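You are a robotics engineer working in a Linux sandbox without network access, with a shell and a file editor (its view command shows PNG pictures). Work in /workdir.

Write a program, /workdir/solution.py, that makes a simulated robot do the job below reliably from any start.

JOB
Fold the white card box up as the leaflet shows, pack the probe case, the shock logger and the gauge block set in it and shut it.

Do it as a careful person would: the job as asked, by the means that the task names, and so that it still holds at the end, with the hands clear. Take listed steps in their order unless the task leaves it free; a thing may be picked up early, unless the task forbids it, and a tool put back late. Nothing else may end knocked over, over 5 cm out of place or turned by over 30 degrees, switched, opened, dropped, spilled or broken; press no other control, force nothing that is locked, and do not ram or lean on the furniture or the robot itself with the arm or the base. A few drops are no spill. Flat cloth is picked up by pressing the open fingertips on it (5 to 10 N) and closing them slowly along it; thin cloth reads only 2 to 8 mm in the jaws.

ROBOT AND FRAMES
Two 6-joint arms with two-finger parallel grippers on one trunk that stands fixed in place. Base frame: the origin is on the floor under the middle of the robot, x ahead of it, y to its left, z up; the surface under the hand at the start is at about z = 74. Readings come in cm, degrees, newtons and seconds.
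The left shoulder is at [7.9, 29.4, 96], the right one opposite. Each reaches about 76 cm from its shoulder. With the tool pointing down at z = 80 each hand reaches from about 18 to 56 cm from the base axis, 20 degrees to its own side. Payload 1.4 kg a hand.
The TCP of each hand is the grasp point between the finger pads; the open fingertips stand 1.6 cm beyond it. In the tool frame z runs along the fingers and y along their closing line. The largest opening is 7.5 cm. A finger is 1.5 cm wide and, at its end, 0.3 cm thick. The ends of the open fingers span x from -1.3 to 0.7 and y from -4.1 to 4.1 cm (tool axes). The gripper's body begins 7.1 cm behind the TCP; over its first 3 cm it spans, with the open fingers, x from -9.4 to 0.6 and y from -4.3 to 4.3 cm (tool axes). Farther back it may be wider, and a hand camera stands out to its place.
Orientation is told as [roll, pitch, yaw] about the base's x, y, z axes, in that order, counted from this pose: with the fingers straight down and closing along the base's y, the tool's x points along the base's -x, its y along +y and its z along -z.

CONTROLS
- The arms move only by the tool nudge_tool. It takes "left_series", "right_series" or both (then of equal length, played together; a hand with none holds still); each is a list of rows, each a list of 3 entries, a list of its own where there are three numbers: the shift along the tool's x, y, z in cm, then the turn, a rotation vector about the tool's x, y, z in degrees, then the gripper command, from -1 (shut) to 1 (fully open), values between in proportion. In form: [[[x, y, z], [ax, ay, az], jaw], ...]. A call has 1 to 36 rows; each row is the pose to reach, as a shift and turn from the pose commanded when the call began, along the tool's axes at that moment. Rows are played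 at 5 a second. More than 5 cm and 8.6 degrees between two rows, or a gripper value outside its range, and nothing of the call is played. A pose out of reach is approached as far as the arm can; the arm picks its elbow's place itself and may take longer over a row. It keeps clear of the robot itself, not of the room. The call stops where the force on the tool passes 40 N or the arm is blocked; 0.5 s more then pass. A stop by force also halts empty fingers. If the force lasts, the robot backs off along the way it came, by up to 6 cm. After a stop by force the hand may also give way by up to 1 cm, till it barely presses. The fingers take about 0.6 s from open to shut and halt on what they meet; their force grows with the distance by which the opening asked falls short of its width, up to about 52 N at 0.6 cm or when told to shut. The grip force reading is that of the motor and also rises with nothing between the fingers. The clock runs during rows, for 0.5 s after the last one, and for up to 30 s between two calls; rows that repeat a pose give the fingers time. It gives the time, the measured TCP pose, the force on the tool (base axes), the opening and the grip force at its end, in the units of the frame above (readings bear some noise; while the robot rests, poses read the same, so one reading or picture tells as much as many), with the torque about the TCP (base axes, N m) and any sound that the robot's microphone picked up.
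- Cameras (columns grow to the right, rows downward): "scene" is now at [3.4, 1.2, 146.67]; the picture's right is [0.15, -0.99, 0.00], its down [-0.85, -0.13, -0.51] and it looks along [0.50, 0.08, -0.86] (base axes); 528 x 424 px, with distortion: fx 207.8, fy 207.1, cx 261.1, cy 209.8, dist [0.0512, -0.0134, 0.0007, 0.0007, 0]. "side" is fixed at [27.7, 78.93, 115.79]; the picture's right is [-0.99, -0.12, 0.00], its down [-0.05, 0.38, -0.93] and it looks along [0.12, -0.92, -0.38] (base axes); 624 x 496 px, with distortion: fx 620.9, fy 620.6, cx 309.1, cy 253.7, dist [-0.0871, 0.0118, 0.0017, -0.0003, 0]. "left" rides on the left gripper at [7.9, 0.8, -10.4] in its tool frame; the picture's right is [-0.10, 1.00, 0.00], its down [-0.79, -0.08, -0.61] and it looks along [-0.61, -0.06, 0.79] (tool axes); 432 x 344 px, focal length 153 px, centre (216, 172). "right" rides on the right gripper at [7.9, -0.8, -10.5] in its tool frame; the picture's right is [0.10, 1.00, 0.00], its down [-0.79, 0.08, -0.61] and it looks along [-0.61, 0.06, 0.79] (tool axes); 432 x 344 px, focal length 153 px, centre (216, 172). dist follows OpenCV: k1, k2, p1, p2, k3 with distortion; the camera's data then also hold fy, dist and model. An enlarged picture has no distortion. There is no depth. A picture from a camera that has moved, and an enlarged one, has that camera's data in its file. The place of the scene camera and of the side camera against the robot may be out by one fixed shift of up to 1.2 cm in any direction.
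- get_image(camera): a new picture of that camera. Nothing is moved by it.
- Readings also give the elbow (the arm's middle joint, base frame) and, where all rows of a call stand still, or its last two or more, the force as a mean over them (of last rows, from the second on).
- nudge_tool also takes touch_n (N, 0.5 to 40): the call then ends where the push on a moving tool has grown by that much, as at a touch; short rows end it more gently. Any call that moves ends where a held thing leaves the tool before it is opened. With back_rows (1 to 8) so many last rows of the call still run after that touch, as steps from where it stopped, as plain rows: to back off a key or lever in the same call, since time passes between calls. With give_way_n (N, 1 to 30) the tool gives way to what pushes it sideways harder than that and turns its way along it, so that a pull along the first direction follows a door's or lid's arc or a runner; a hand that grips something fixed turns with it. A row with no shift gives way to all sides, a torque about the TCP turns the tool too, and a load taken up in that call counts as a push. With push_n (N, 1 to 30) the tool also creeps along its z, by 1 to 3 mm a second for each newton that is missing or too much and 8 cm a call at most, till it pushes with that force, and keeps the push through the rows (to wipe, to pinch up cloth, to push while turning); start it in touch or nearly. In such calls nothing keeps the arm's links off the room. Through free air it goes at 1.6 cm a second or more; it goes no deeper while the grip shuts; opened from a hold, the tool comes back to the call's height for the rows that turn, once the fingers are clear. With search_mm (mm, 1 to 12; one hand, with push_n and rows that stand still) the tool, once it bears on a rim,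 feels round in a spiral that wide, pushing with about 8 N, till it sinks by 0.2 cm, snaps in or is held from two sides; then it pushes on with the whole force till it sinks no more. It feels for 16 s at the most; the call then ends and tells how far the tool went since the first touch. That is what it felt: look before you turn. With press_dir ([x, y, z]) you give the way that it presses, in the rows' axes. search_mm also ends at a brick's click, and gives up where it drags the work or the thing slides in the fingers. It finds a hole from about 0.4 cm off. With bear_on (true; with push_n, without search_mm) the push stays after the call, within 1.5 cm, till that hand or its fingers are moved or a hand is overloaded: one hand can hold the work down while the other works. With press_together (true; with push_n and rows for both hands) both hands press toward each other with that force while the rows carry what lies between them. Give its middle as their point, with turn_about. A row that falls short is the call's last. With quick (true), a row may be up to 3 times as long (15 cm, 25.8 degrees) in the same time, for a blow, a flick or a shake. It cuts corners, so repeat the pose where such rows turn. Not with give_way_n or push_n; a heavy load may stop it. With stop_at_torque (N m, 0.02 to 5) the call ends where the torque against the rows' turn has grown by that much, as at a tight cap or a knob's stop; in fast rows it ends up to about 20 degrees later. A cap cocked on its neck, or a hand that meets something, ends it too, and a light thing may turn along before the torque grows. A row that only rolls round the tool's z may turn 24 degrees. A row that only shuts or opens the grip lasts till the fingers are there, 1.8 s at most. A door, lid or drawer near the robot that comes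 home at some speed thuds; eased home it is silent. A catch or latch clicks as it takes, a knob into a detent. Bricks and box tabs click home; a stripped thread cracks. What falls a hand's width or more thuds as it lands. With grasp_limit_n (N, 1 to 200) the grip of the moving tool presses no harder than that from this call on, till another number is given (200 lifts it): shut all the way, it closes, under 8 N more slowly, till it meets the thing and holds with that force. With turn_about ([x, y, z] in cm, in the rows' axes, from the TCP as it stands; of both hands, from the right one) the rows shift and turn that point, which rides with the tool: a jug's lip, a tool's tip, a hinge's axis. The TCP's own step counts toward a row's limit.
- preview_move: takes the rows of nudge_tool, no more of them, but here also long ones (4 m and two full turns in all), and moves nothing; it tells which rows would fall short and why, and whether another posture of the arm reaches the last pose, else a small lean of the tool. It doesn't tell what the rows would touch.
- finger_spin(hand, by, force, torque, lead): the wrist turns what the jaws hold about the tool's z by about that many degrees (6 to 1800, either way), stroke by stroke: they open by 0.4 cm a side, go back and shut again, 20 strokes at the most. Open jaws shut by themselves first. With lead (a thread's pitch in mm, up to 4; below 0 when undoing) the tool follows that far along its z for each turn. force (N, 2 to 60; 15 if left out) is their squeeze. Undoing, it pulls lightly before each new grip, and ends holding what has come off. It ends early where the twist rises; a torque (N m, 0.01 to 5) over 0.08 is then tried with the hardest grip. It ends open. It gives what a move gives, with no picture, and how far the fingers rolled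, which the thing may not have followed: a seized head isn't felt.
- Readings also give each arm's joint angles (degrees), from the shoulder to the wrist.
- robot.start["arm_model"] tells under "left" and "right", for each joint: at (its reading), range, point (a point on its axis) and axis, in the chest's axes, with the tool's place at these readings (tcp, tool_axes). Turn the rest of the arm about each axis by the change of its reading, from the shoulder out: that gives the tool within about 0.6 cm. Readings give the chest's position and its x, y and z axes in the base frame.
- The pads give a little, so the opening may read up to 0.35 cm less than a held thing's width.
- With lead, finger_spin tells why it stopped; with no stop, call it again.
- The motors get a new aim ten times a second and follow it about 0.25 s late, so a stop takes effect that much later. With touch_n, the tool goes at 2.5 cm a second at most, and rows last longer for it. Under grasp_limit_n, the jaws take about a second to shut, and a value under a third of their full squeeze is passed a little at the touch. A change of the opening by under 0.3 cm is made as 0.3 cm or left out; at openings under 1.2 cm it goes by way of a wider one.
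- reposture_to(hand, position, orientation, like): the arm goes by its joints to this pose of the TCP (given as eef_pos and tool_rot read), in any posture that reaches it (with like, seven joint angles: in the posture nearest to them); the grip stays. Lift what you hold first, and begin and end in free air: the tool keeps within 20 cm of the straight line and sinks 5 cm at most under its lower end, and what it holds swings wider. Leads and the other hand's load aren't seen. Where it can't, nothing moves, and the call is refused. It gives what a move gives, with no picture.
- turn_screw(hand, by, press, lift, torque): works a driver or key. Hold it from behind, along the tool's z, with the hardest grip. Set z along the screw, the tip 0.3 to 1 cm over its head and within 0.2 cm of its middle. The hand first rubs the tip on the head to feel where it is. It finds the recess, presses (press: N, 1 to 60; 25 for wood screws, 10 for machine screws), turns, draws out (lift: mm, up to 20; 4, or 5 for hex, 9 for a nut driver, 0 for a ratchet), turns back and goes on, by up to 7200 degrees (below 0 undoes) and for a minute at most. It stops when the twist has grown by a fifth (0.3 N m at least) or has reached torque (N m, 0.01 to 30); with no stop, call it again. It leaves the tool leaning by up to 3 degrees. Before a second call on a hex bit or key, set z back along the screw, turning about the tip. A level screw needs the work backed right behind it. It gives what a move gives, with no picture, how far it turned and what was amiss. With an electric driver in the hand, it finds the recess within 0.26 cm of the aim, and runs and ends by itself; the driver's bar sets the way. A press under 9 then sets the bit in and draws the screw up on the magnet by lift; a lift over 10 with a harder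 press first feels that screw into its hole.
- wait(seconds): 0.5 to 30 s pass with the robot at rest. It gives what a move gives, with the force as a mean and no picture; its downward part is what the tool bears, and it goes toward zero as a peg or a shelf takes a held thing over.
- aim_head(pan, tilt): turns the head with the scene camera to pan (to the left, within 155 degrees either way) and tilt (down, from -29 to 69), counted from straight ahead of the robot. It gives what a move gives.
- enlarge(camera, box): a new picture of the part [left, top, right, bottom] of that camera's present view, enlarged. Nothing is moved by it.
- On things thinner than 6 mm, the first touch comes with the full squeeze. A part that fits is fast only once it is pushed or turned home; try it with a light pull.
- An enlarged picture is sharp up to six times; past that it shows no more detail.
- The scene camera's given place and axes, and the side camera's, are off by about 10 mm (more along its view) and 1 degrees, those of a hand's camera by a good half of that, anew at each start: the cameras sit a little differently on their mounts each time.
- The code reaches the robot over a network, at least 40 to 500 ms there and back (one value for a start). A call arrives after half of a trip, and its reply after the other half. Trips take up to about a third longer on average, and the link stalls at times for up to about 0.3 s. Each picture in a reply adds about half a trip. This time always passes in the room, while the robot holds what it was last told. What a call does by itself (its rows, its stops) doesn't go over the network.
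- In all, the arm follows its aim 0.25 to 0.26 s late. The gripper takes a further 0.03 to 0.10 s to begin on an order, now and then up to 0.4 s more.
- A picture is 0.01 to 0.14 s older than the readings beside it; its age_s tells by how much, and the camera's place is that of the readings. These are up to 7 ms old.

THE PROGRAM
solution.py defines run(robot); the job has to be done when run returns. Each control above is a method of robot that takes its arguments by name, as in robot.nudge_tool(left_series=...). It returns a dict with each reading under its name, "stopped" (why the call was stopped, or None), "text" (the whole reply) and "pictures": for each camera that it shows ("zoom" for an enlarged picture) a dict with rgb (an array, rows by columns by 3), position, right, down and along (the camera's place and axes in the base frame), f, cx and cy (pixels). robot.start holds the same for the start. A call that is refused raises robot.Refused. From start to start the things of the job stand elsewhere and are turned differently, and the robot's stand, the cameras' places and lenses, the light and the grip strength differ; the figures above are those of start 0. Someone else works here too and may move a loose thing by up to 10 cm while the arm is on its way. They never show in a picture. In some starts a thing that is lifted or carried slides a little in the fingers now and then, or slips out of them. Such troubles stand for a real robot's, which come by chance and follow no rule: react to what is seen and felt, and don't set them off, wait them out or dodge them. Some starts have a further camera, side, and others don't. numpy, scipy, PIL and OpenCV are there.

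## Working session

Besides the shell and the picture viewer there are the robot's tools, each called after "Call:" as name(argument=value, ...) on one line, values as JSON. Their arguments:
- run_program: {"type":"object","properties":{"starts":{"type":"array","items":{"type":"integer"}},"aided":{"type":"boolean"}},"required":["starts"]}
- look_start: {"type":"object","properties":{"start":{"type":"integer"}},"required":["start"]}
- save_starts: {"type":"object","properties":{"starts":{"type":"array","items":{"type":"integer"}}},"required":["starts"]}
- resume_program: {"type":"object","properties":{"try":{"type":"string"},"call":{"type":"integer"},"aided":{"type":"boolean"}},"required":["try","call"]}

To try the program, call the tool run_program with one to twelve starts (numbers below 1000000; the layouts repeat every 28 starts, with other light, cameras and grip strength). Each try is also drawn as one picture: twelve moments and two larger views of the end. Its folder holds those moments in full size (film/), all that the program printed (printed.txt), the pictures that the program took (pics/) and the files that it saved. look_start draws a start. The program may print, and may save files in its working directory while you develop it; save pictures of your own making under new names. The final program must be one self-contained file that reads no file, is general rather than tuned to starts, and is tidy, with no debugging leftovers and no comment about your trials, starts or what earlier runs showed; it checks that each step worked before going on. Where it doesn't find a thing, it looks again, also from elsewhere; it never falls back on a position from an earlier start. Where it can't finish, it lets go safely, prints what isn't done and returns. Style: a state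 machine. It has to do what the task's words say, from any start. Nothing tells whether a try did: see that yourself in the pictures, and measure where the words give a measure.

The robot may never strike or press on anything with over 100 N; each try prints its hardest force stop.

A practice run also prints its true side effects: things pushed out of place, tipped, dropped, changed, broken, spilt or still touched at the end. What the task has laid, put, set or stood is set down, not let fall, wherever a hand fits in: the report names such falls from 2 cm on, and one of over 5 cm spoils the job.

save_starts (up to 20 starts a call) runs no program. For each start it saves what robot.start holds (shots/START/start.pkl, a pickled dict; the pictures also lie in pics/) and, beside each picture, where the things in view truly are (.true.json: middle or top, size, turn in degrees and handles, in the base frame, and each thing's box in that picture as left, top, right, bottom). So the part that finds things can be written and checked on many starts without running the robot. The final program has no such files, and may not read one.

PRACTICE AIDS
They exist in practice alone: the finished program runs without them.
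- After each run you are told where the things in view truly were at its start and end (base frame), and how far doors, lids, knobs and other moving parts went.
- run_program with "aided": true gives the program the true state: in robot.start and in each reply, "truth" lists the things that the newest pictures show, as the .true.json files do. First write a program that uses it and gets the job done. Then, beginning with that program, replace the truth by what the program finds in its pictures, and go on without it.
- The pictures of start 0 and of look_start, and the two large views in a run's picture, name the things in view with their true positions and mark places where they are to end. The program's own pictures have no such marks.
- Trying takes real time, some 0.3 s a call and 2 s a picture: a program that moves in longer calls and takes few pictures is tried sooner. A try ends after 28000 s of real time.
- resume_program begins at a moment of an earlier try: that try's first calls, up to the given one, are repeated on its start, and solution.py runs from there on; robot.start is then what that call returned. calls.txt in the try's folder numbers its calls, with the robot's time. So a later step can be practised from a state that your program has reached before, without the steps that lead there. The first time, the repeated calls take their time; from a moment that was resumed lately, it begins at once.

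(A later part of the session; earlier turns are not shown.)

```bash
cd /workdir; cat src/c_vision.py src/c_world.py
```

```text
# ---------------------------------------------------------------- pictures

def camera_pose(picture):
    u, _, v = np.linalg.svd(np.array([picture["right"], picture["down"], picture["along"]]).T)
    return rigid(u @ v, picture["position"])


class View:
    """One pinhole picture. `tone` holds the logarithms of its brightness and its blueness."""

    def __init__(self, picture):
        self.rgb = np.asarray(picture["rgb"]).astype(np.float32)
        self.f, self.centre = picture["f"], vec(picture["cx"], picture["cy"]) - 0.5
        self.reported = camera_pose(picture)
        smooth = cv2.GaussianBlur(self.rgb, (0, 0), 0.5)
        self.light = smooth.mean(axis=2)
        self.tone = np.dstack([np.log(self.light + 8), 2.5 * np.log((smooth[..., 2] + 8) / (smooth[..., 0] + 8))])
        self.usable = np.zeros(self.light.shape, np.uint8)
        self.usable[3:-3, 3:-3] = 1
        self.panels = list(PANELS)

    def project(self, camera, points):
        """Pixels and depths of points given in the frame that `camera` is given in."""
        local = (np.asarray(points, float) - camera[:3, 3]) @ camera[:3, :3]
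        depth = np.maximum(local[..., 2], 1e-3)
        return self.centre + self.f * local[..., :2] / depth[..., None], local[..., 2]

    def rays(self, camera, pixels):
        flat = (np.asarray(pixels, float) - self.centre) / self.f
        return np.concatenate([flat, np.ones(flat.shape[:-1] + (1,))], axis=-1) @ camera[:3, :3].T

    def hide(self, camera, hull):
        """Mark the picture of a convex body as unusable."""
        pixels, depth = self.project(camera, hull)
        if np.all(depth > 0.5):
            outline = cv2.convexHull(np.clip(pixels, -4000, 4000).round().astype(np.int32))
            cv2.fillConvexPoly(self.usable, outline, 0)
            cv2.polylines(self.usable, [outline], True, 0, 5)

    @staticmethod
    def sample(image, pixels):
        pixels = pixels.astype(np.float32)
        return cv2.remap(image, pixels[..., 0], pixels[..., 1], cv2.INTER_LINEAR, borderValue=0)


def hand_hulls(opening):
    """Convex bodies (tool frame) that cover the fingers and the gripper's body."""
    half = max(4.5, opening / 2 + 2.7)
    hulls = [np.array([(x, y, z) for x, z in ((-0.5, -5.6), (-9.6, -4.2), (-9.6, -9), (-1.5, -9))
                       for y in (-half, half)])]
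    for s in (1, -1):
        sections = ((0.7, 1.7, 0.35), (-0.6, 1.7, 0.35), (0.7, -5.6, 2.5), (-9.4, -4.2, 1.0), (-6, -5.6, 2.5))
        hulls.append(np.array([(x, s * (opening / 2 + t), z) for x, z, thick in sections for t in (0, thick)]))
    return hulls


WRIST_HULLS = [np.array([(x, y, z) for x in xs for y in (-half, half) for z in zs])
               for xs, half, zs in (((-8, 0), 4, (-9, -24)), ((0, 10), 2, (-10.5, -14)))]


class Edges:
    """The card's outlines as one picture should show them, matched across each edge."""

    STEP = 2 / 3
    HALF = 6
    SAMPLES = edge_samples(0.55)

    def __init__(self, view, camera, angles, reach, only):
        chosen = np.isin(self.SAMPLES[0], only)
        names, points, ways = (a[chosen] for a in self.SAMPLES)
        poses = panel_poses(angles)
        for name in set(names):
            own, pose = names == name, poses[name]
            points[own, 2] = CARD * (apply(inverse(pose), camera[:3, 3])[2] > CARD / 2)
            points[own], ways[own] = apply(pose, points[own]), ways[own] @ pose[:3, :3].T
        pixels, depth = view.project(camera, points)
        along = view.project(camera, points + 0.1 * ways)[0] - pixels
        length = np.linalg.norm(along, axis=1)
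        normals = np.c_[along[:, 1], -along[:, 0]] / np.maximum(length, 1e-9)[:, None]
        across = self.STEP * np.arange(-self.HALF, self.HALF + 1) + 0.02
        strips = pixels[:, None] + across[:, None] * normals[:, None]
        keep = np.flatnonzero((depth > 2) & (length > 0.12) & view.sample(view.usable, strips).all(axis=1))
        met, tone = cast(poses, camera[:3, 3], view.rays(camera, strips[keep]).reshape(-1, 3))
        met, tone = met.reshape(-1, len(across)), tone.reshape(-1, len(across), 2)
        contrast = np.linalg.norm(np.ptp(tone[:, self.HALF - 2:self.HALF + 3], axis=1), axis=1)
        seen = (met[:, self.HALF] > depth[keep] - 0.5) & (contrast > 0.25)
        keep, pattern = keep[seen], tone[seen]
        self.names, self.points, self.pixels = names[keep], points[keep], pixels[keep]
        self.normals, self.depth = normals[keep], depth[keep]
        plain = (pattern[..., 0].max(axis=1) < -0.2) & ~np.all(pattern == np.float32(CUT_TONE), axis=2).any(axis=1)
        self.weights = np.minimum(1.0, length[keep] * 4) * np.where(plain, 0.4, 1.0)
        self.reach = int(reach / self.STEP)
        self.scores = np.zeros((len(keep), 2 * self.reach + 1), np.float32)
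        if len(keep):
            self.polarity = 2 * (pattern[:, :3, 0].mean(axis=1) - pattern[:, -3:, 0].mean(axis=1))
            self.match(view, cv2.GaussianBlur(pattern, (7, 1), 1.2, borderType=cv2.BORDER_REPLICATE))

    def match(self, view, pattern):
        """Score from 0 to 1 of each edge point for each shift along its normal."""
        across = self.STEP * np.arange(-self.HALF - self.reach, self.HALF + self.reach + 1)
        strips = self.pixels[:, None] + across[:, None] * self.normals[:, None]
        along = self.normals[:, None, ::-1] * (1.5, -1.5)

        def windows(profiles):
            return np.lib.stride_tricks.sliding_window_view(profiles, pattern.shape[1], axis=1)

        tone = windows(sum(view.sample(view.tone, strips + k * along) for k in (-1, 0, 1)) / 3)
        pattern = pattern - pattern.mean(axis=1, keepdims=True)
        energy = np.sum(pattern ** 2, axis=1)[:, None] + 1e-6
        total = energy.sum(axis=2)
        response = np.einsum("nsck,nkc->nsc", tone, pattern)
        likeness = response / np.sqrt(energy * pattern.shape[1]) / (tone.std(axis=3) + 0.012)
        self.response = response.sum(axis=2) / total
        self.weights = self.weights * np.clip(total[:, 0] / 1.2, 0.2, 1)
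        self.scores = (np.clip(np.sum(likeness * energy, axis=2) / total, 0, 1) ** 2
                       * np.clip((self.response - 0.15) / 0.3, 0, 1)
                       * windows(view.sample(view.usable, strips)).all(axis=2))

    def best(self, spread):
        """The likeliest shift (pixels) of each point within about `spread`, and its score."""
        shifts = self.STEP * np.arange(-self.reach, self.reach + 1)
        rows = np.arange(len(self.scores))
        k = np.clip((self.scores * np.exp(-0.5 * (shifts / spread) ** 2)).argmax(axis=1), 2, len(shifts) - 3)
        k += np.argmax([self.response[rows, k + d] for d in (-1, 0, 1)], axis=0) - 1
        a, b, c = (self.response[rows, k + d] for d in (-1, 0, 1))
        fine = np.clip(0.5 * (c - a) / np.maximum(2 * b - a - c, 1e-6), -1, 1)
        return shifts[k] + self.STEP * fine, self.scores[rows, k]

    def agreement(self):
        """Score of each point where the model has it."""
        return self.scores[:, self.reach - 1:self.reach + 2].max(axis=1)


class Estimate:
    """Kalman estimate of the box's place, its crease angles and the errors of the arms' joints."""

    BOX = np.arange(3)
    ANGLE = {name: 3 + i for i, name in enumerate(HINGES)}
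    ERROR = {"left": np.arange(17, 23), "right": np.arange(23, 29)}
    BLOOM = 29
    JOINT_ERROR = vec(0.7, 1.0, 1.0, 2.5, 2.5, 2.5)

    def __init__(self):
        self.mean = np.zeros(30)
        self.cov = np.diag(np.r_[[0.1] * 3, [0.3] * 14, self.JOINT_ERROR, self.JOINT_ERROR, 0.3] ** 2)
        self.slack = np.zeros(3)  # how far the box may have slid since it was last seen
        self.doubtful = set()  # creases that were worked on since then
        self.random = np.random.default_rng(0)

    def box(self, mean=None):
        x, y, yaw = (self.mean if mean is None else mean)[self.BOX]
        return planar(x, y, TABLE, yaw)

    def angles(self, mean=None):
        return {name: (self.mean if mean is None else mean)[i] for name, i in self.ANGLE.items()}

    def loosen(self, indices, spread):
        self.cov[indices, indices] += np.square(spread)

    def expect(self, name, angle, spread):
        i = self.ANGLE[name]
        self.mean[i], self.cov[i, :], self.cov[:, i] = angle, 0, 0
        self.cov[i, i] = spread ** 2
        self.doubtful.discard(name)

    def trusted(self):
        return [name for name in PANELS if not self.doubtful.intersection(lineage(name))]

    def edges(self, view, mean, reach, only=None):
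        camera = view.locate(mean[self.ERROR[view.source]])[0]
        return Edges(view, inverse(self.box(mean)) @ camera, self.angles(mean), reach, only or view.panels)

    def jacobian(self, view, mean, edges):
        """Pixels that each edge point moves along its normal for a unit of each unknown."""
        camera, twists = view.locate(mean[self.ERROR[view.source]])
        box, degree = self.box(mean), np.pi / 180
        points = apply(box, edges.points)
        flat = (edges.pixels - view.centre) / view.f
        pull = np.c_[edges.normals, -np.sum(edges.normals * flat, axis=1)] @ camera[:3, :3].T
        pull *= (view.f / edges.depth)[:, None]
        wrench = np.c_[pull, np.cross(points, pull)]
        jac = np.zeros((len(points), len(mean)))
        jac[:, :2] = pull[:, :2]
        jac[:, 2] = wrench @ twist(box[:3, 3], UP) * degree
        poses = panel_poses(self.angles(mean))
        for name, i in self.ANGLE.items():
            point, axis = crease(name)
            pose = box @ poses[name]
            rides = np.isin(edges.names, riders(name))
            jac[rides, i] = wrench[rides] @ twist(apply(pose, point), pose[:3, :3] @ axis) * degree
        jac[:, self.ERROR[view.source]] = -wrench @ twists.T
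        jac[:, self.BLOOM] = edges.polarity
        return jac

    def search(self, view, mean, cov, reach=24):
        """Coarse fit: draw states from the prior and keep narrowing on those that score best."""
        edges = self.edges(view, mean, reach)
        if len(edges.names) < 20:
            return mean
        values, vectors = np.linalg.eigh(cov)
        root = vectors * np.sqrt(np.maximum(values, 0))
        jac = self.jacobian(view, mean, edges) @ root / edges.STEP
        _, strength, ways = np.linalg.svd(jac, full_matrices=False)
        ways = ways[strength > 0.7 * np.sqrt(len(jac))]
        if not len(ways):
            return mean
        jac, rows = (jac @ ways.T).astype(np.float32), np.arange(len(jac))
        centre, shape = np.zeros(len(ways)), np.eye(len(ways))
        for blur in (5.0, 4.0, 3.0, 2.0, 1.5):
            scores = cv2.GaussianBlur(edges.scores, (31, 1), blur, borderType=cv2.BORDER_CONSTANT)
            scores[:, [0, -1]] = 0
            draws = centre + self.random.standard_normal((800, len(ways))) @ shape.T
            index = np.clip(draws.astype(np.float32) @ jac.T + edges.reach + 0.5, 0, 2 * edges.reach)
            total = scores[rows, index.astype(int)] @ edges.weights - 0.25 * np.sum(draws ** 2, axis=1)
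            elite = draws[np.argsort(-total)[:30]]
            centre = elite.mean(axis=0)
            shape = np.linalg.cholesky(0.9 * np.cov(elite.T).reshape(shape.shape) + 0.1 * shape @ shape.T)
        return mean + root @ ways.T @ centre

    def refine(self, view, mean, prior, cov, spreads=(6.0, 3.0, 1.5, 1.0)):
        """Robust least squares from `mean` on. Gives the state, its covariance and the last edges."""
        information = np.linalg.inv(cov)
        for spread in spreads:
            edges = self.edges(view, mean, 2 * spread + 2)
            if len(edges.names) < 20:
                return prior, cov, edges
            jac = self.jacobian(view, mean, edges)
            shifts, scores = edges.best(spread * 1.5)
            step = np.zeros(len(mean))
            for _ in range(5):
                weights = 0.5 * edges.weights * scores / (1 + ((shifts - jac @ step) / (0.6 * spread)) ** 2) ** 2
                normal = information + jac.T @ (weights[:, None] * jac)
                step = np.linalg.solve(normal, jac.T @ (weights * shifts) + information @ (prior - mean))
            mean = mean + step
        return mean, np.linalg.inv(normal), edges

    def scan(self, view, mean, unknown):
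        """The angles of some creases, out of those to be tried, at which their panels match the picture best."""
        def score(angles):
            trial = mean.copy()
            trial[[self.ANGLE[name] for name in unknown]] = angles
            edges = self.edges(view, trial, 2, [panel for name in unknown for panel in riders(name)])
            return np.sum(edges.weights * (edges.agreement() - 0.3))

        return dict(zip(unknown, max(itertools.product(*unknown.values()), key=score)))

    def widened(self, factor):
        cov = self.cov.copy()
        cov[self.BOX, self.BOX] += (factor * self.slack) ** 2
        return cov

    def place(self, view):
        """Fit the view's panels; where the box may have slid, try other places until one fits."""
        around = [(np.cos(a), np.sin(a)) for a in np.arange(8) * np.pi / 4]
        offsets = [(0, 0)] + [(r * x, r * y) for r in (2.5, 5.0) for x, y in around if self.slack[0] > 0.4]
        best = (-np.inf, 0.0, self.mean)
        for offset in offsets:
            mean = self.mean.copy()
            mean[:2] += self.slack[:2] * offset
            mean, _, edges = self.refine(view, self.search(view, mean, self.widened(1)), self.mean, self.widened(3))
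            share, amount = merit(edges)
            if share * amount > best[0]:
                best = (share * amount, share, mean)
            if best[1] > 0.8 and best[0] > 50:
                break
        return best[2]

    def fit(self, view, unknown):
        """The merit of a fit to a picture, the new estimate that it gives, and how far that is from this one."""
        new = copy.deepcopy(self)
        new.doubtful |= set(unknown)
        view.panels = new.trusted()
        mean = new.place(view)
        for name, angle in new.scan(view, mean, unknown).items() if unknown else ():
            new.expect(name, angle, 6.0)
            mean[self.ANGLE[name]] = angle
        view.panels = new.trusted()
        prior, own = new.widened(3), np.r_[self.BOX, self.ERROR[view.source]]
        new.mean, new.cov, edges = new.refine(view, mean, new.mean, prior, (4.0, 2.5, 1.5, 1.0) if unknown else (1.5, 1.0))
        new.slack = np.zeros(3)
        step = (new.mean - self.mean)[own]
        return merit(edges)[0], new, step @ np.linalg.solve(prior[np.ix_(own, own)], step)

    def updated(self, view, unknown):
        """The merit and the new estimate for a picture, if need be of a blank that was moved."""
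        share, new, surprise = self.fit(view, unknown)
        if (share < 0.82 or surprise > 10) and self.slack[0] < 1.5:
            loose = copy.copy(self)
            loose.slack = vec(1.5, 1.5, 4)
            moved = loose.fit(view, unknown)
            if moved[0] > max(0.65, share + (0.08 if surprise < 10 else -0.02)):
                return moved[:2]
        return share, new


def twist(point, axis):
    """Motion of a unit turn (one radian) about an axis through a point."""
    return np.r_[np.cross(point, axis), axis]


def merit(edges):
    """Share of the expected edges that the picture bears out, and their amount."""
    found = np.sum(edges.weights * (edges.agreement() > 0.35))
    return found / (np.sum(edges.weights) + 5.0), found


def finger_apex(opening, s):
    """The corner of a fingertip (tool frame) that stands out in the hand's own camera."""
    return vec(0.5, s * (opening / 2 + 0.12), 1.6)


def find_apex(view, mount, opening, s):
    """Pixel of the end of one dark finger against a lighter ground, or None."""
    apex = finger_apex(opening, s)
    (guess, behind), depth = view.project(mount, [apex, apex + vec(-0.5, s * 0.12, -1.0)])
    forward = unit(guess - behind)
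    scale = view.f / depth[0]
    a, b = np.meshgrid(np.arange(-1.3, 1.3, 0.02), np.arange(-1.6, 1.4, 0.02))
    pixels = guess + scale * (b[..., None] * forward + a[..., None] * vec(forward[1], -forward[0]))
    patch = view.sample(view.light, pixels)
    dark, ground = np.percentile(patch[:25], 10), np.percentile(patch[-50:], 30)
    if ground < 1.6 * dark + 10:
        return None
    _, labels = cv2.connectedComponents((patch < (dark + ground) / 2 + 3).astype(np.uint8))
    sizes = np.bincount(labels[:10].ravel(), minlength=2)
    rows, columns = np.nonzero(labels == 1 + sizes[1:].argmax())
    if len(rows) < 300 or rows.max() > len(patch) - 5:
        return None
    end = rows >= rows.max() - 6
    return pixels[rows.max(), int(round(columns[end].mean()))]


def mount_shift(sightings):
    """Shift of a hand camera in the tool frame that brings the fingertips to where they are seen."""
    rows, sides = [], []
    for view, mount, apex, pixel in sightings:
        ray = unit(view.rays(mount, pixel))
        rows.append(np.eye(3) - np.outer(ray, ray))
        sides.append(rows[-1] @ (apex - mount[:3, 3]))
    rows, sides = np.vstack(rows + [0.05 * np.eye(3)]), np.concatenate(sides + [np.zeros(3)])
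    shift = np.linalg.lstsq(rows, sides, rcond=None)[0]
    return shift, np.abs(rows @ shift - sides)[:-3].max()



# ---------------------------------------------------------------- the table from above

GOODS = {"gauge block set": (7.0, 4.6, 1.9), "shock logger": (7.5, 4.2, 2.0), "probe case": (11.5, 3.4, 2.0)}


def goods_masks(rgb):
    """Where a picture shows the colour of each of the goods, once its colour cast is taken out."""
    pixels = rgb[::3, ::3].reshape(-1, 3) + 1
    pixels = pixels[(pixels.min(axis=1) > 90) & (pixels.max(axis=1) < 250)]
    white = np.ones(3, np.float32)
    if len(pixels) > 100:
        warmth = np.log(pixels[:, 0] / pixels[:, 2])
        grey = pixels[np.abs(warmth - np.percentile(warmth[warmth > -0.2], 15)) < 0.06]
        white = np.median(grey / grey[:, 1:2], axis=0).astype(np.float32)
    hue, saturation, value = cv2.split(cv2.cvtColor(cv2.GaussianBlur(rgb, (0, 0), 0.6) / white, cv2.COLOR_RGB2HSV))
    strong = saturation * value > 16
    return {"gauge block set": strong & (np.abs(wrap(hue + 2)) < 14) & (saturation > 0.22),
            "shock logger": strong & (hue > 41) & (hue < 75) & (saturation > 0.22),
            "probe case": strong & (np.abs(hue - 220) < 22) & (saturation > 0.22)}


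def disc(cells):
    return cv2.getStructuringElement(cv2.MORPH_ELLIPSE, (2 * cells + 1, 2 * cells + 1))


def depth_in(mask):
    return np.minimum(cv2.distanceTransform(mask.astype(np.uint8), cv2.DIST_L2, 5), 100)


def slab_corners(angles):
    """The corners of each convex piece of the card, in the box frame."""
    poses = panel_poses(angles)
    return [apply(poses[piece.panel], np.c_[piece.corners, np.full(len(piece.corners), CARD)]) for piece in PIECES]


class Plan:
    """A picture of the head camera redrawn on a grid of the table's plane, and sorted into wood and pale."""

    CELL = 0.4
    ORIGIN = vec(4.0, -76.0)
    SHAPE = (210, 340)

    def __init__(self, view):
        camera = view.reported
        self.view, self.eye = view, camera[:3, 3]
        self.offset = np.zeros(2)
        grid = self.ORIGIN + self.CELL * np.stack(np.indices(self.SHAPE), axis=-1)
        pixels = view.project(camera, np.dstack([grid, np.full(self.SHAPE, TABLE)]))[0]
        self.rgb = view.sample(cv2.GaussianBlur(view.rgb, (0, 0), 0.8), pixels)
        self.seen = view.sample(view.usable, pixels) > 0
        r, g, b = self.rgb.transpose(2, 0, 1)
        warmth, hue = np.log((r + 3) / (b + 3)), (g - b) / np.maximum(r - b, 1)
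        sample = self.seen & (np.abs(grid - (42, -15)) < (16, 40)).all(axis=2) & (r > 60)
        if sample.sum() < 500:
            raise Trouble("the table is not in view")
        sample &= warmth > np.percentile(warmth[sample], 85) - 0.15
        typical, bright = np.median(warmth[sample]), np.median(r[sample])
        self.wood = self.seen & (np.abs(warmth - typical - 0.06) < 0.24) & (hue > 0.3) & (r > 0.42 * bright)
        self.pale = self.seen & (warmth < typical - 0.2) & (warmth > typical - 0.7) & (r > 0.7 * bright)

    def cells(self, points):
        return (np.asarray(points)[..., :2] - self.ORIGIN) / self.CELL

    def shadow(self, box, angles):
        """Outlines (in cells) on the table's plane of what the card hides from the camera."""
        outlines = []
        for corners in slab_corners(angles):
            ray = apply(box, corners) - self.eye
            outlines.append(self.cells(self.eye + ray * (TABLE - self.eye[2]) / ray[:, 2:]))
        return outlines

    @staticmethod
    def draw(outlines, shape):
        image = np.zeros(shape, np.uint8)
        for outline in outlines:
            cv2.fillConvexPoly(image, np.round(16 * outline[:, ::-1]).astype(np.int32), 1, shift=4)
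        return image

    def find(self, angles, near):
        """A score up to 1, and the place (x, y, yaw) not too far from `near` at which the blank's outline has it."""
        half, best = 100, (-np.inf, None)
        evidence = np.pad(np.float32(0.5 * (self.pale * 1.0 + self.seen) - 1.5 * self.wood), half)
        close = np.linalg.norm(np.stack(np.indices(self.SHAPE), axis=-1) - self.cells(near), axis=2) < 26 / self.CELL
        for yaw in np.arange(20.0, 161.0, 3.0):
            box = planar(near[0], near[1], TABLE, yaw)
            inside = self.draw([cells - self.cells(near) + half for cells in self.shadow(box, angles)],
                               (2 * half + 1,) * 2)
            ring = cv2.dilate(inside, disc(4)) - inside
            pattern = (0.5 * inside / inside.sum() - 0.5 * ring / ring.sum()).astype(np.float32)
            _, score, _, (j, i) = cv2.minMaxLoc(close * cv2.matchTemplate(evidence, pattern, cv2.TM_CCORR))
            if score > best[0]:
                best = (score, np.r_[self.ORIGIN + self.CELL * vec(i, j), yaw])
        return best

    def chart(self, box, angles):
        """Measure for each cell how far it is from the tray, from other things and from the table's edge."""
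        card = cv2.dilate(self.draw(self.shadow(box, angles), self.SHAPE), disc(2)) > 0
        wood = cv2.morphologyEx(self.wood.astype(np.uint8), cv2.MORPH_OPEN, disc(2))
        _, labels, stats, _ = cv2.connectedComponentsWithStats(wood | card)
        own = wood & (labels == 1 + stats[1:, cv2.CC_STAT_AREA].argmax())
        top = cv2.fillConvexPoly(np.zeros(self.SHAPE, np.uint8), cv2.convexHull(cv2.findNonZero(own)), 1)
        things = cv2.erode(top, disc(3)) & ~self.wood & ~card & self.seen
        things = cv2.morphologyEx(things, cv2.MORPH_OPEN, disc(2))
        _, labels = cv2.connectedComponents(things)
        coloured = np.any(list(goods_masks(self.rgb).values()), axis=0) & (things > 0)
        tray = np.isin(labels, np.flatnonzero(np.bincount(labels[coloured], minlength=1) > 40)).astype(np.uint8)
        if tray.any():
            corners = cv2.boxPoints(cv2.minAreaRect(cv2.findNonZero(tray)))
            cv2.fillConvexPoly(tray, corners.round().astype(np.int32), 1)
        self.maps = {name: self.CELL * (depth_in(free) - depth_in(~free))
                     for name, free in (("tray", tray == 0), ("tall", (things == 0) | (tray > 0)), ("edge", top > 0))}

    def clearance(self, name, points):
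        cells = self.cells(points[..., :2] + self.offset).round().astype(int)
        cells = np.clip(cells, 0, np.array(self.SHAPE) - 1)
        return self.maps[name][cells[..., 0], cells[..., 1]]

    def goods(self):
        """The places of those of the goods that the picture shows."""
        places = {name: sight_goods(self.view, self.view.reported, name) for name in GOODS}
        return {name: place - (*self.offset, 0) for name, place in places.items() if place is not None}


def sight_goods(view, camera, name):
    """Place (x, y, azimuth) of one of the goods lying flat, from the outline of its colour; or None."""
    mask = cv2.morphologyEx(goods_masks(view.rgb)[name].astype(np.uint8) & view.usable, cv2.MORPH_CLOSE, disc(3))
    count, labels, stats, _ = cv2.connectedComponentsWithStats(cv2.morphologyEx(mask, cv2.MORPH_OPEN, disc(1)))
    size = np.array(GOODS[name])
    corners = (np.array(list(np.ndindex(2, 2, 2))) - (0.5, 0.5, 0)) * size
    ways = np.array([heading(azimuth)[:2] for azimuth in range(0, 360, 10)])
    free = cv2.erode(view.usable, disc(3))
    for label in 1 + np.argsort(-stats[1:, cv2.CC_STAT_AREA])[:3]:
        hull = cv2.convexHull(cv2.findNonZero((labels == label).astype(np.uint8)))[:, 0]
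        rays = view.rays(camera, hull)
        if rays[:, 2].max() > -0.1:
            continue
        top = camera[:3, 3] + rays * (TABLE + CARD + size[2] - camera[2, 3]) / rays[:, 2:]
        centre, sides, turn = cv2.minAreaRect(top[:, :2].astype(np.float32))
        farthest = hull[(hull @ ways.T).argmax(axis=0)]
        open_ways = free[farthest[:, 1], farthest[:, 0]] > 0
        scale = view.f / np.linalg.norm(top.mean(axis=0) - camera[:3, 3])

        def misfit(place):
            pixels = view.project(camera, apply(planar(place[0], place[1], TABLE + CARD, place[2]), corners))[0]
            beyond = ((pixels @ ways.T).max(axis=0) - np.sum(farthest * ways, axis=1) - 0.5) / scale
            return np.where(open_ways, beyond, np.minimum(beyond, 0))

        fit = least_squares(misfit, [*centre, turn + 90 * (sides[1] > sides[0])], loss="soft_l1", f_scale=0.15)
        if open_ways.mean() > 0.4 and np.abs(fit.fun).mean() < 0.45:
            return fit.x
    return None
```

```bash
cd /workdir; cat src/d_rig.py
```

```text
# ---------------------------------------------------------------- the robot

HANDS = ("left", "right")
OTHER = {"left": "right", "right": "left"}
PARKED = {"left": (22, 46, 100), "right": (18, -54, 100)}
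GIVE = vec(0.75, 0.75, 0.72, 4.0, 4.0, 4.0)  # degrees that each soft joint yields to 1 N m


class Arm:
    """What is known of one arm: its kinematics, its last command and its camera's mount."""

    def __init__(self, name, start):
        self.name = name
        chest = rigid(np.array(start["chest axes"]).T, start["chest position"])
        self.chain = Chain(start["arm_model"][name], chest)
        self.note(start)
        self.mount, self.mount_shift = inverse(self.pose) @ camera_pose(start["pictures"][name]), np.zeros(3)
        self.command, self.asked, self.load = self.pose, self.opening, np.zeros(3)
        self.seen_at = self.q

    def note(self, reply):
        self.pose = from_reading(reply[self.name + "_eef_pos"], reply[self.name + "_tool_rot"])
        rough = np.array(reply[self.name + "_joint angles"])[Chain.JOINTS]
        self.q = self.chain.solve(self.pose, rough, limited=False)[0]
        self.opening = reply[self.name + "_gripper_width"]
        self.grip = reply[self.name + "_finger_force"]
        self.force = np.array(reply.get(self.name + "_mean force", reply[self.name + "_wrist_force"]))

    def gave_up(self):
        """Whether a hand that should press hard does not: the robot drops its commands after an overload."""
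        return self.load @ self.load > 100 and -self.force @ self.load < 0.25 * self.load @ self.load


class Rig:
    """Moves the hands in the box's frame and keeps the estimate up to date from their cameras."""

    FOUND = 0.4  # least merit of a picture that counts

    def __init__(self, robot):
        self.robot = robot
        self.arms = {hand: Arm(hand, robot.start) for hand in HANDS}
        self.estimate = Estimate()
        self.plan = None
        self.clicks = 0
        self.pans = itertools.cycle((-5, -12, 2))

    def call(self, control, **arguments):
        try:
            reply = getattr(self.robot, control)(**arguments)
        except self.robot.Refused as refusal:
            raise Trouble("the robot refused: %s" % refusal) from refusal
        if "left_eef_pos" in reply:
            for arm in self.arms.values():
                arm.note(reply)
        self.clicks += sum(sounds.count("click") for sounds in re.findall(r"heard:(.*)", reply["text"]))
        return reply

    def wait(self, seconds):
        self.call("wait", seconds=seconds)

    def box(self):
        return self.estimate.box()

    def angle(self, name):
        return self.estimate.angles()[name]

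    def error(self, hand):
        return self.estimate.mean[Estimate.ERROR[hand]]

    def tool(self, hand):
        """True pose of a tool in the base frame."""
        arm = self.arms[hand]
        return arm.chain.forward(arm.q + self.error(hand))[0]

    def local(self, hand):
        return inverse(self.box()) @ self.tool(hand)

    def bearing(self, hand, point):
        """Azimuth and distance from a point to an arm's base, in the box frame."""
        way = apply(inverse(self.box()), self.arms[hand].chain.points[0]) - point
        return azimuth_of(way), np.hypot(way[0], way[1])

    # -- seeing

    def hand_view(self, hand, picture):
        arm, other, view = self.arms[hand], self.arms[OTHER[hand]], View(picture)
        view.source = hand
        view.mount = rigid(None, arm.mount_shift) @ arm.mount
        arm.pose = view.reported @ inverse(arm.mount)
        arm.q = arm.chain.solve(arm.pose, arm.q, limited=False)[0]
        view.camera = self.tool(hand) @ view.mount
        for hull in hand_hulls(arm.opening):
            view.hide(view.mount, hull)
        for hull in hand_hulls(other.opening) + WRIST_HULLS:
            view.hide(view.camera, apply(self.tool(other.name), hull))
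        q = arm.q

        def locate(error):
            tool, points, axes = arm.chain.forward(q + error)
            return tool @ view.mount, np.radians([twist(p, a) for p, a in zip(points, axes)])

        view.locate = locate
        return view

    def picture(self, hand):
        return self.hand_view(hand, self.call("get_image", camera=hand)["pictures"][hand])

    def overview(self):
        """The whole work place through the head camera, with both arms out of the way; each time from another angle."""
        self.park(*HANDS)
        self.call("aim_head", pan=next(self.pans), tilt=58)
        view = View(self.call("get_image", camera="scene")["pictures"]["scene"])
        pixels = view.project(view.reported, [(x, y, TABLE) for x in (18, 72) for y in (-58, 42)])[0]
        pixels = np.clip(pixels, 0, view.light.shape[::-1]).astype(int)
        box = [*pixels.min(axis=0).tolist(), *pixels.max(axis=0).tolist()]
        return View(self.call("enlarge", camera="scene", box=box)["pictures"]["zoom"])

    def calibrate(self, hand):
        """Find where a hand's camera sits from the fingertips in its own picture."""
        arm, sightings = self.arms[hand], []
        view = self.hand_view(hand, self.call("enlarge", camera=hand, box=[136, 96, 296, 224])["pictures"]["zoom"])
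        for s in (1, -1):
            pixel = find_apex(view, view.mount, arm.opening, s)
            if pixel is None:
                return False
            sightings.append((view, view.mount, finger_apex(arm.opening, s), pixel))
        shift, misfit = mount_shift(sightings)
        if misfit < 0.08:
            arm.mount_shift = arm.mount_shift + shift
        return misfit < 0.08

    def fresh_view(self, hand):
        """A new picture; the errors of the joints may have changed with the way that they went since the last."""
        arm, view = self.arms[hand], self.picture(hand)
        travel = np.abs(arm.q - arm.seen_at).max()
        self.estimate.loosen(Estimate.ERROR[hand], Estimate.JOINT_ERROR * min(0.3, 0.08 + travel / 200))
        arm.seen_at = arm.q
        goods = np.any(list(goods_masks(view.rgb).values()), axis=0).astype(np.uint8)
        view.usable &= 1 - cv2.dilate(cv2.morphologyEx(goods, cv2.MORPH_OPEN, disc(2)), disc(2))
        return view

    def glance(self, hand, unknown=None):
        """Fit the blank to a new picture and give the merit. `unknown` has the angles to try for some creases.

        A picture that disagrees with the readings is taken again, as the arm may still have been swinging."""
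        for last in (False, True):
            share, estimate = self.estimate.updated(self.fresh_view(hand), unknown or {})
            arm = self.arms[hand]
            seen = arm.chain.forward(arm.q + estimate.mean[Estimate.ERROR[hand]])[0]
            if last or share > 0.6 and gap(seen, self.tool(hand))[1] < 1.2:
                break
            self.wait(0.5)
        if share > self.FOUND:
            self.estimate = estimate
        return share

    def look(self, hand, unknown=None):
        """Like glance, but the blank has to be found."""
        if self.glance(hand, unknown) <= self.FOUND:
            raise Trouble("the box is not where it was")

    def tell(self, hand, names, shapes):
        """Take up that one of several rough sets of crease angles which a new picture bears out; in doubt the first."""
        self.wait(0.5)
        view, fits = self.fresh_view(hand), []
        for shape in shapes:
            estimate = copy.deepcopy(self.estimate)
            for name, angle in zip(names, shape):
                estimate.expect(name, angle, 7)
            fits.append(estimate.updated(view, {}))
        share, estimate = max(fits, key=lambda fit: fit[0] + 0.1 * (fit is fits[0]))
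        DBG("tell %s" % np.round([fit[0] for fit in fits], 2))
        if share <= self.FOUND:
            raise Trouble("the box is not where it was")
        self.estimate = estimate

    def doubt(self, *names):
        self.estimate.doubtful.update(names)

    def doubts(self, name):
        return name in self.estimate.doubtful

    def disturb(self, shift, turn):
        """The box may have slid by about so much, and what stands of it may have given a little."""
        self.estimate.slack = np.hypot(self.estimate.slack, [shift, shift, turn])
        self.estimate.loosen([i for name, i in Estimate.ANGLE.items() if abs(self.angle(name)) > 5], 1.5)

    # -- moving

    def order(self, hand, pose, force=None, point=TIP):
        """The pose to command for a true pose (base frame) at which `point` pushes with `force`.

        At the end of its reach the hand leans a little."""
        arm, tip = self.arms[hand], apply(pose, TIP)
        for lean in (0, 4, -4, 8, -8, 14, -14):
            q, miss = arm.chain.posture(turn_about(tip, np.cross(UP, arm.chain.points[0] - tip), lean) @ pose, arm.q)
            if miss < 0.5:
                break
        else:
            raise Trouble("the %s hand cannot reach %s" % (hand, tip.round()))
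        pose, points, axes = arm.chain.forward(q)
        if force is not None:
            q = q + GIVE * (np.cross(axes, apply(pose, point) - points) @ force) / 100
        return arm.chain.forward(np.clip(q - self.error(hand), *arm.chain.limits.T))[0]

    def arguments(self, rows):
        """Rows of (commanded pose, opening) as the robot takes them."""
        def row(step, opening):
            return [step[:3, 3].tolist(), rotvec(step[:3, :3]).tolist(), float(np.clip(2 * opening / OPEN - 1, -1, 1))]

        return {hand + "_series": [row(inverse(self.arms[hand].command) @ pose, opening) for pose, opening in series[:36]]
                for hand, series in rows.items()}

    def allows(self, rows):
        """Whether the robot expects to get through these rows."""
        return "hand would fall short" not in self.call("preview_move", **self.arguments(rows))["text"]

    def play(self, rows, carrying=False, **options):
        """Play rows of (commanded pose, opening) for one or both hands. True if all were reached.

        A stop also takes the push from a hand that holds the work, so that is taken up again. So are
        the rows, if it was only card that slipped from between the fingers."""
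        idle, whole = [hand for hand in HANDS if hand not in rows], True
        for _ in range(12):
            count = max(len(series) for series in rows.values())
            rows = {hand: series + series[-1:] * (count - len(series)) for hand, series in rows.items()}
            reply = self.call("nudge_tool", **self.arguments(rows), **options)
            halt = re.search(r"stopped in row (\d+)", reply["text"])
            done = int(halt.group(1)) if halt else min(count, 36)
            for hand, series in rows.items():
                self.arms[hand].command, self.arms[hand].asked = series[min(done, count) - 1]
            wanted = {hand: [(arm.command, arm.asked)] for hand, arm in self.arms.items()}
            fell_short = [hand for hand in HANDS if hand + " hand out of reach" in reply["text"]]
            dropped = HANDS if reply["stopped"] or any(self.arms[hand].gave_up() for hand in idle) else fell_short
            for hand in dropped:
                self.arms[hand].command = self.arms[hand].pose
            if dropped and (fell_short or carrying or "left the tool" not in reply["text"]):
                if not (whole and set(idle) & set(dropped)):
                    return False
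                rows, whole = {hand: self.rows(hand, wanted[hand], 4.0) for hand in idle}, False
            elif dropped:
                rows = {hand: self.rows(hand, wanted[hand] + rows.get(hand, [])[done:], 4.0) for hand in HANDS}
            elif done < count:
                rows = {hand: series[done:] for hand, series in rows.items()}
            else:
                return whole
        return False

    def rows(self, hand, waypoints, step):
        """Short rows along straight lines through (commanded pose, opening) waypoints."""
        arm, series = self.arms[hand], []
        last, width = arm.command, arm.asked
        for pose, opening in waypoints:
            opening = width if opening is None else opening
            distance, angle = gap(last, pose)
            count = int(max(1, np.ceil(distance / step), np.ceil(angle / min(8.0, 4 * step))))
            series += [(blend(last, pose, k / count), width + (opening - width) * k / count)
                       for k in range(1, count + 1)]
            last, width = pose, opening
        return series

    def move(self, hand, stops, step=3.0, **options):
        """Move through stops of (true pose in the box frame, opening[, force, point that pushes])."""
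        return self.move_both({hand: stops}, step, **options)

    def move_both(self, stops, step=3.0, **options):
        box, rows = self.box(), {}
        for hand, series in stops.items():
            waypoints = [(self.order(hand, box @ pose, *([box[:3, :3] @ load[0], *load[1:]] if load else [])), opening)
                         for pose, opening, *load in series]
            rows[hand] = self.rows(hand, waypoints, step)
            self.arms[hand].load = box[:3, :3] @ series[-1][2] if series[-1][2:] else np.zeros(3)
        return self.play(rows, **options)

    def journey(self, hand, goal, opening, height, aside=(0, 0, 0)):
        """Rows up to a height, across and down to a pose (base frame), the wrist turning as its joints can."""
        arm, goal = self.arms[hand], self.order(hand, goal)
        arm.load = np.zeros(3)
        if gap(arm.command, arm.pose)[0] > 1.5:
            self.trim(hand)
        start, end = (raised(pose, max(0.0, TABLE + height - apply(pose, TIP)[2]))
                      for pose in (rigid(None, aside) @ arm.pose, goal))
        if gap(start, end)[0] < 6 and gap(start, end)[1] < 30:
            return self.eased(hand, self.rows(hand, [(goal, opening)], 3.0))
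        first = arm.chain.posture(start, arm.q)[0]
        last = arm.chain.posture(end, first)[0]
        waypoints = []
        for share in np.linspace(0, 1, 2 + int(np.abs(last - first).max() / 25)):
            q = first + share * (last - first)
            pose = rigid(arm.chain.forward(q)[0][:3, :3], start[:3, 3] + share * (end - start)[:3, 3])
            q = np.clip(arm.chain.solve(pose, q)[0], *(arm.chain.limits + (2, -2)).T)
            waypoints.append((arm.chain.forward(q)[0], opening if share else None))
        return self.eased(hand, self.rows(hand, waypoints + [(goal, opening)], 4.0))

    def eased(self, hand, rows):
        """The same rows with a gentle end, so that the arm does not swing."""
        before, (goal, opening) = rows[-2][0] if rows[1:] else self.arms[hand].command, rows[-1]
        return rows[:-1] + [(blend(before, goal, share), opening) for share in (0.55, 0.85, 1)]

    def travel(self, hand, pose, opening, height=11.0):
        """Go through free air to a pose in the box frame, and come to rest there."""
        for _ in range(2):
            if self.play({hand: self.journey(hand, self.box() @ pose, opening, height)}, grasp_limit_n=200):
                return self.trim(hand)
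        raise Trouble("the %s hand was held up on its way" % hand)

    def park(self, *hands):
        """Take lifted hands away from each other and out to their sides."""
        goals = {hand: aim(PARKED[hand], -UP, (-1, 0, 0)) for hand in hands}
        rows = {hand: self.journey(hand, goal, OPEN, 13.0, (0, 7 * np.sign(goal[1, 3]), 0))
                for hand, goal in goals.items() if gap(self.tool(hand), goal)[0] > 4}
        if rows and not self.play(rows, grasp_limit_n=200):
            raise Trouble("a hand was held up on its way back")

    def let_go(self, hand, opening=None, height=8.0):
        """Take the load off a hand, open it and lift it."""
        pose, opening = self.local(hand), opening or self.arms[hand].opening
        self.move(hand, [(pose, opening)] * 3 + [(raised(pose, height), opening)], 2.0, grasp_limit_n=200)

    def trim(self, hand):
        """In free air the arm rests close to its command: take that for the command."""
        arm = self.arms[hand]
        for last in (False, True):
            lag = arm.chain.solve(arm.command, arm.q, limited=False)[0] - arm.q
            if last or np.abs(lag).max() < 0.6:
                break
            DBG("lag %s" % lag.round(1), False)
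            self.wait(0.5)
        arm.command = arm.chain.forward(arm.q + np.clip(lag, -0.2, 0.2))[0]

    def reaches(self, hand, poses, margin=4.0):
        """Whether an arm can take these poses (base frame) with its joints off their ends."""
        chain, q = self.arms[hand].chain, self.arms[hand].q
        for pose in poses:
            q, miss = chain.posture(pose, q)
            if miss > 0.2 or np.abs(q[:, None] - chain.limits).min() < margin or q[2] < 20:
                return False
        return True
```

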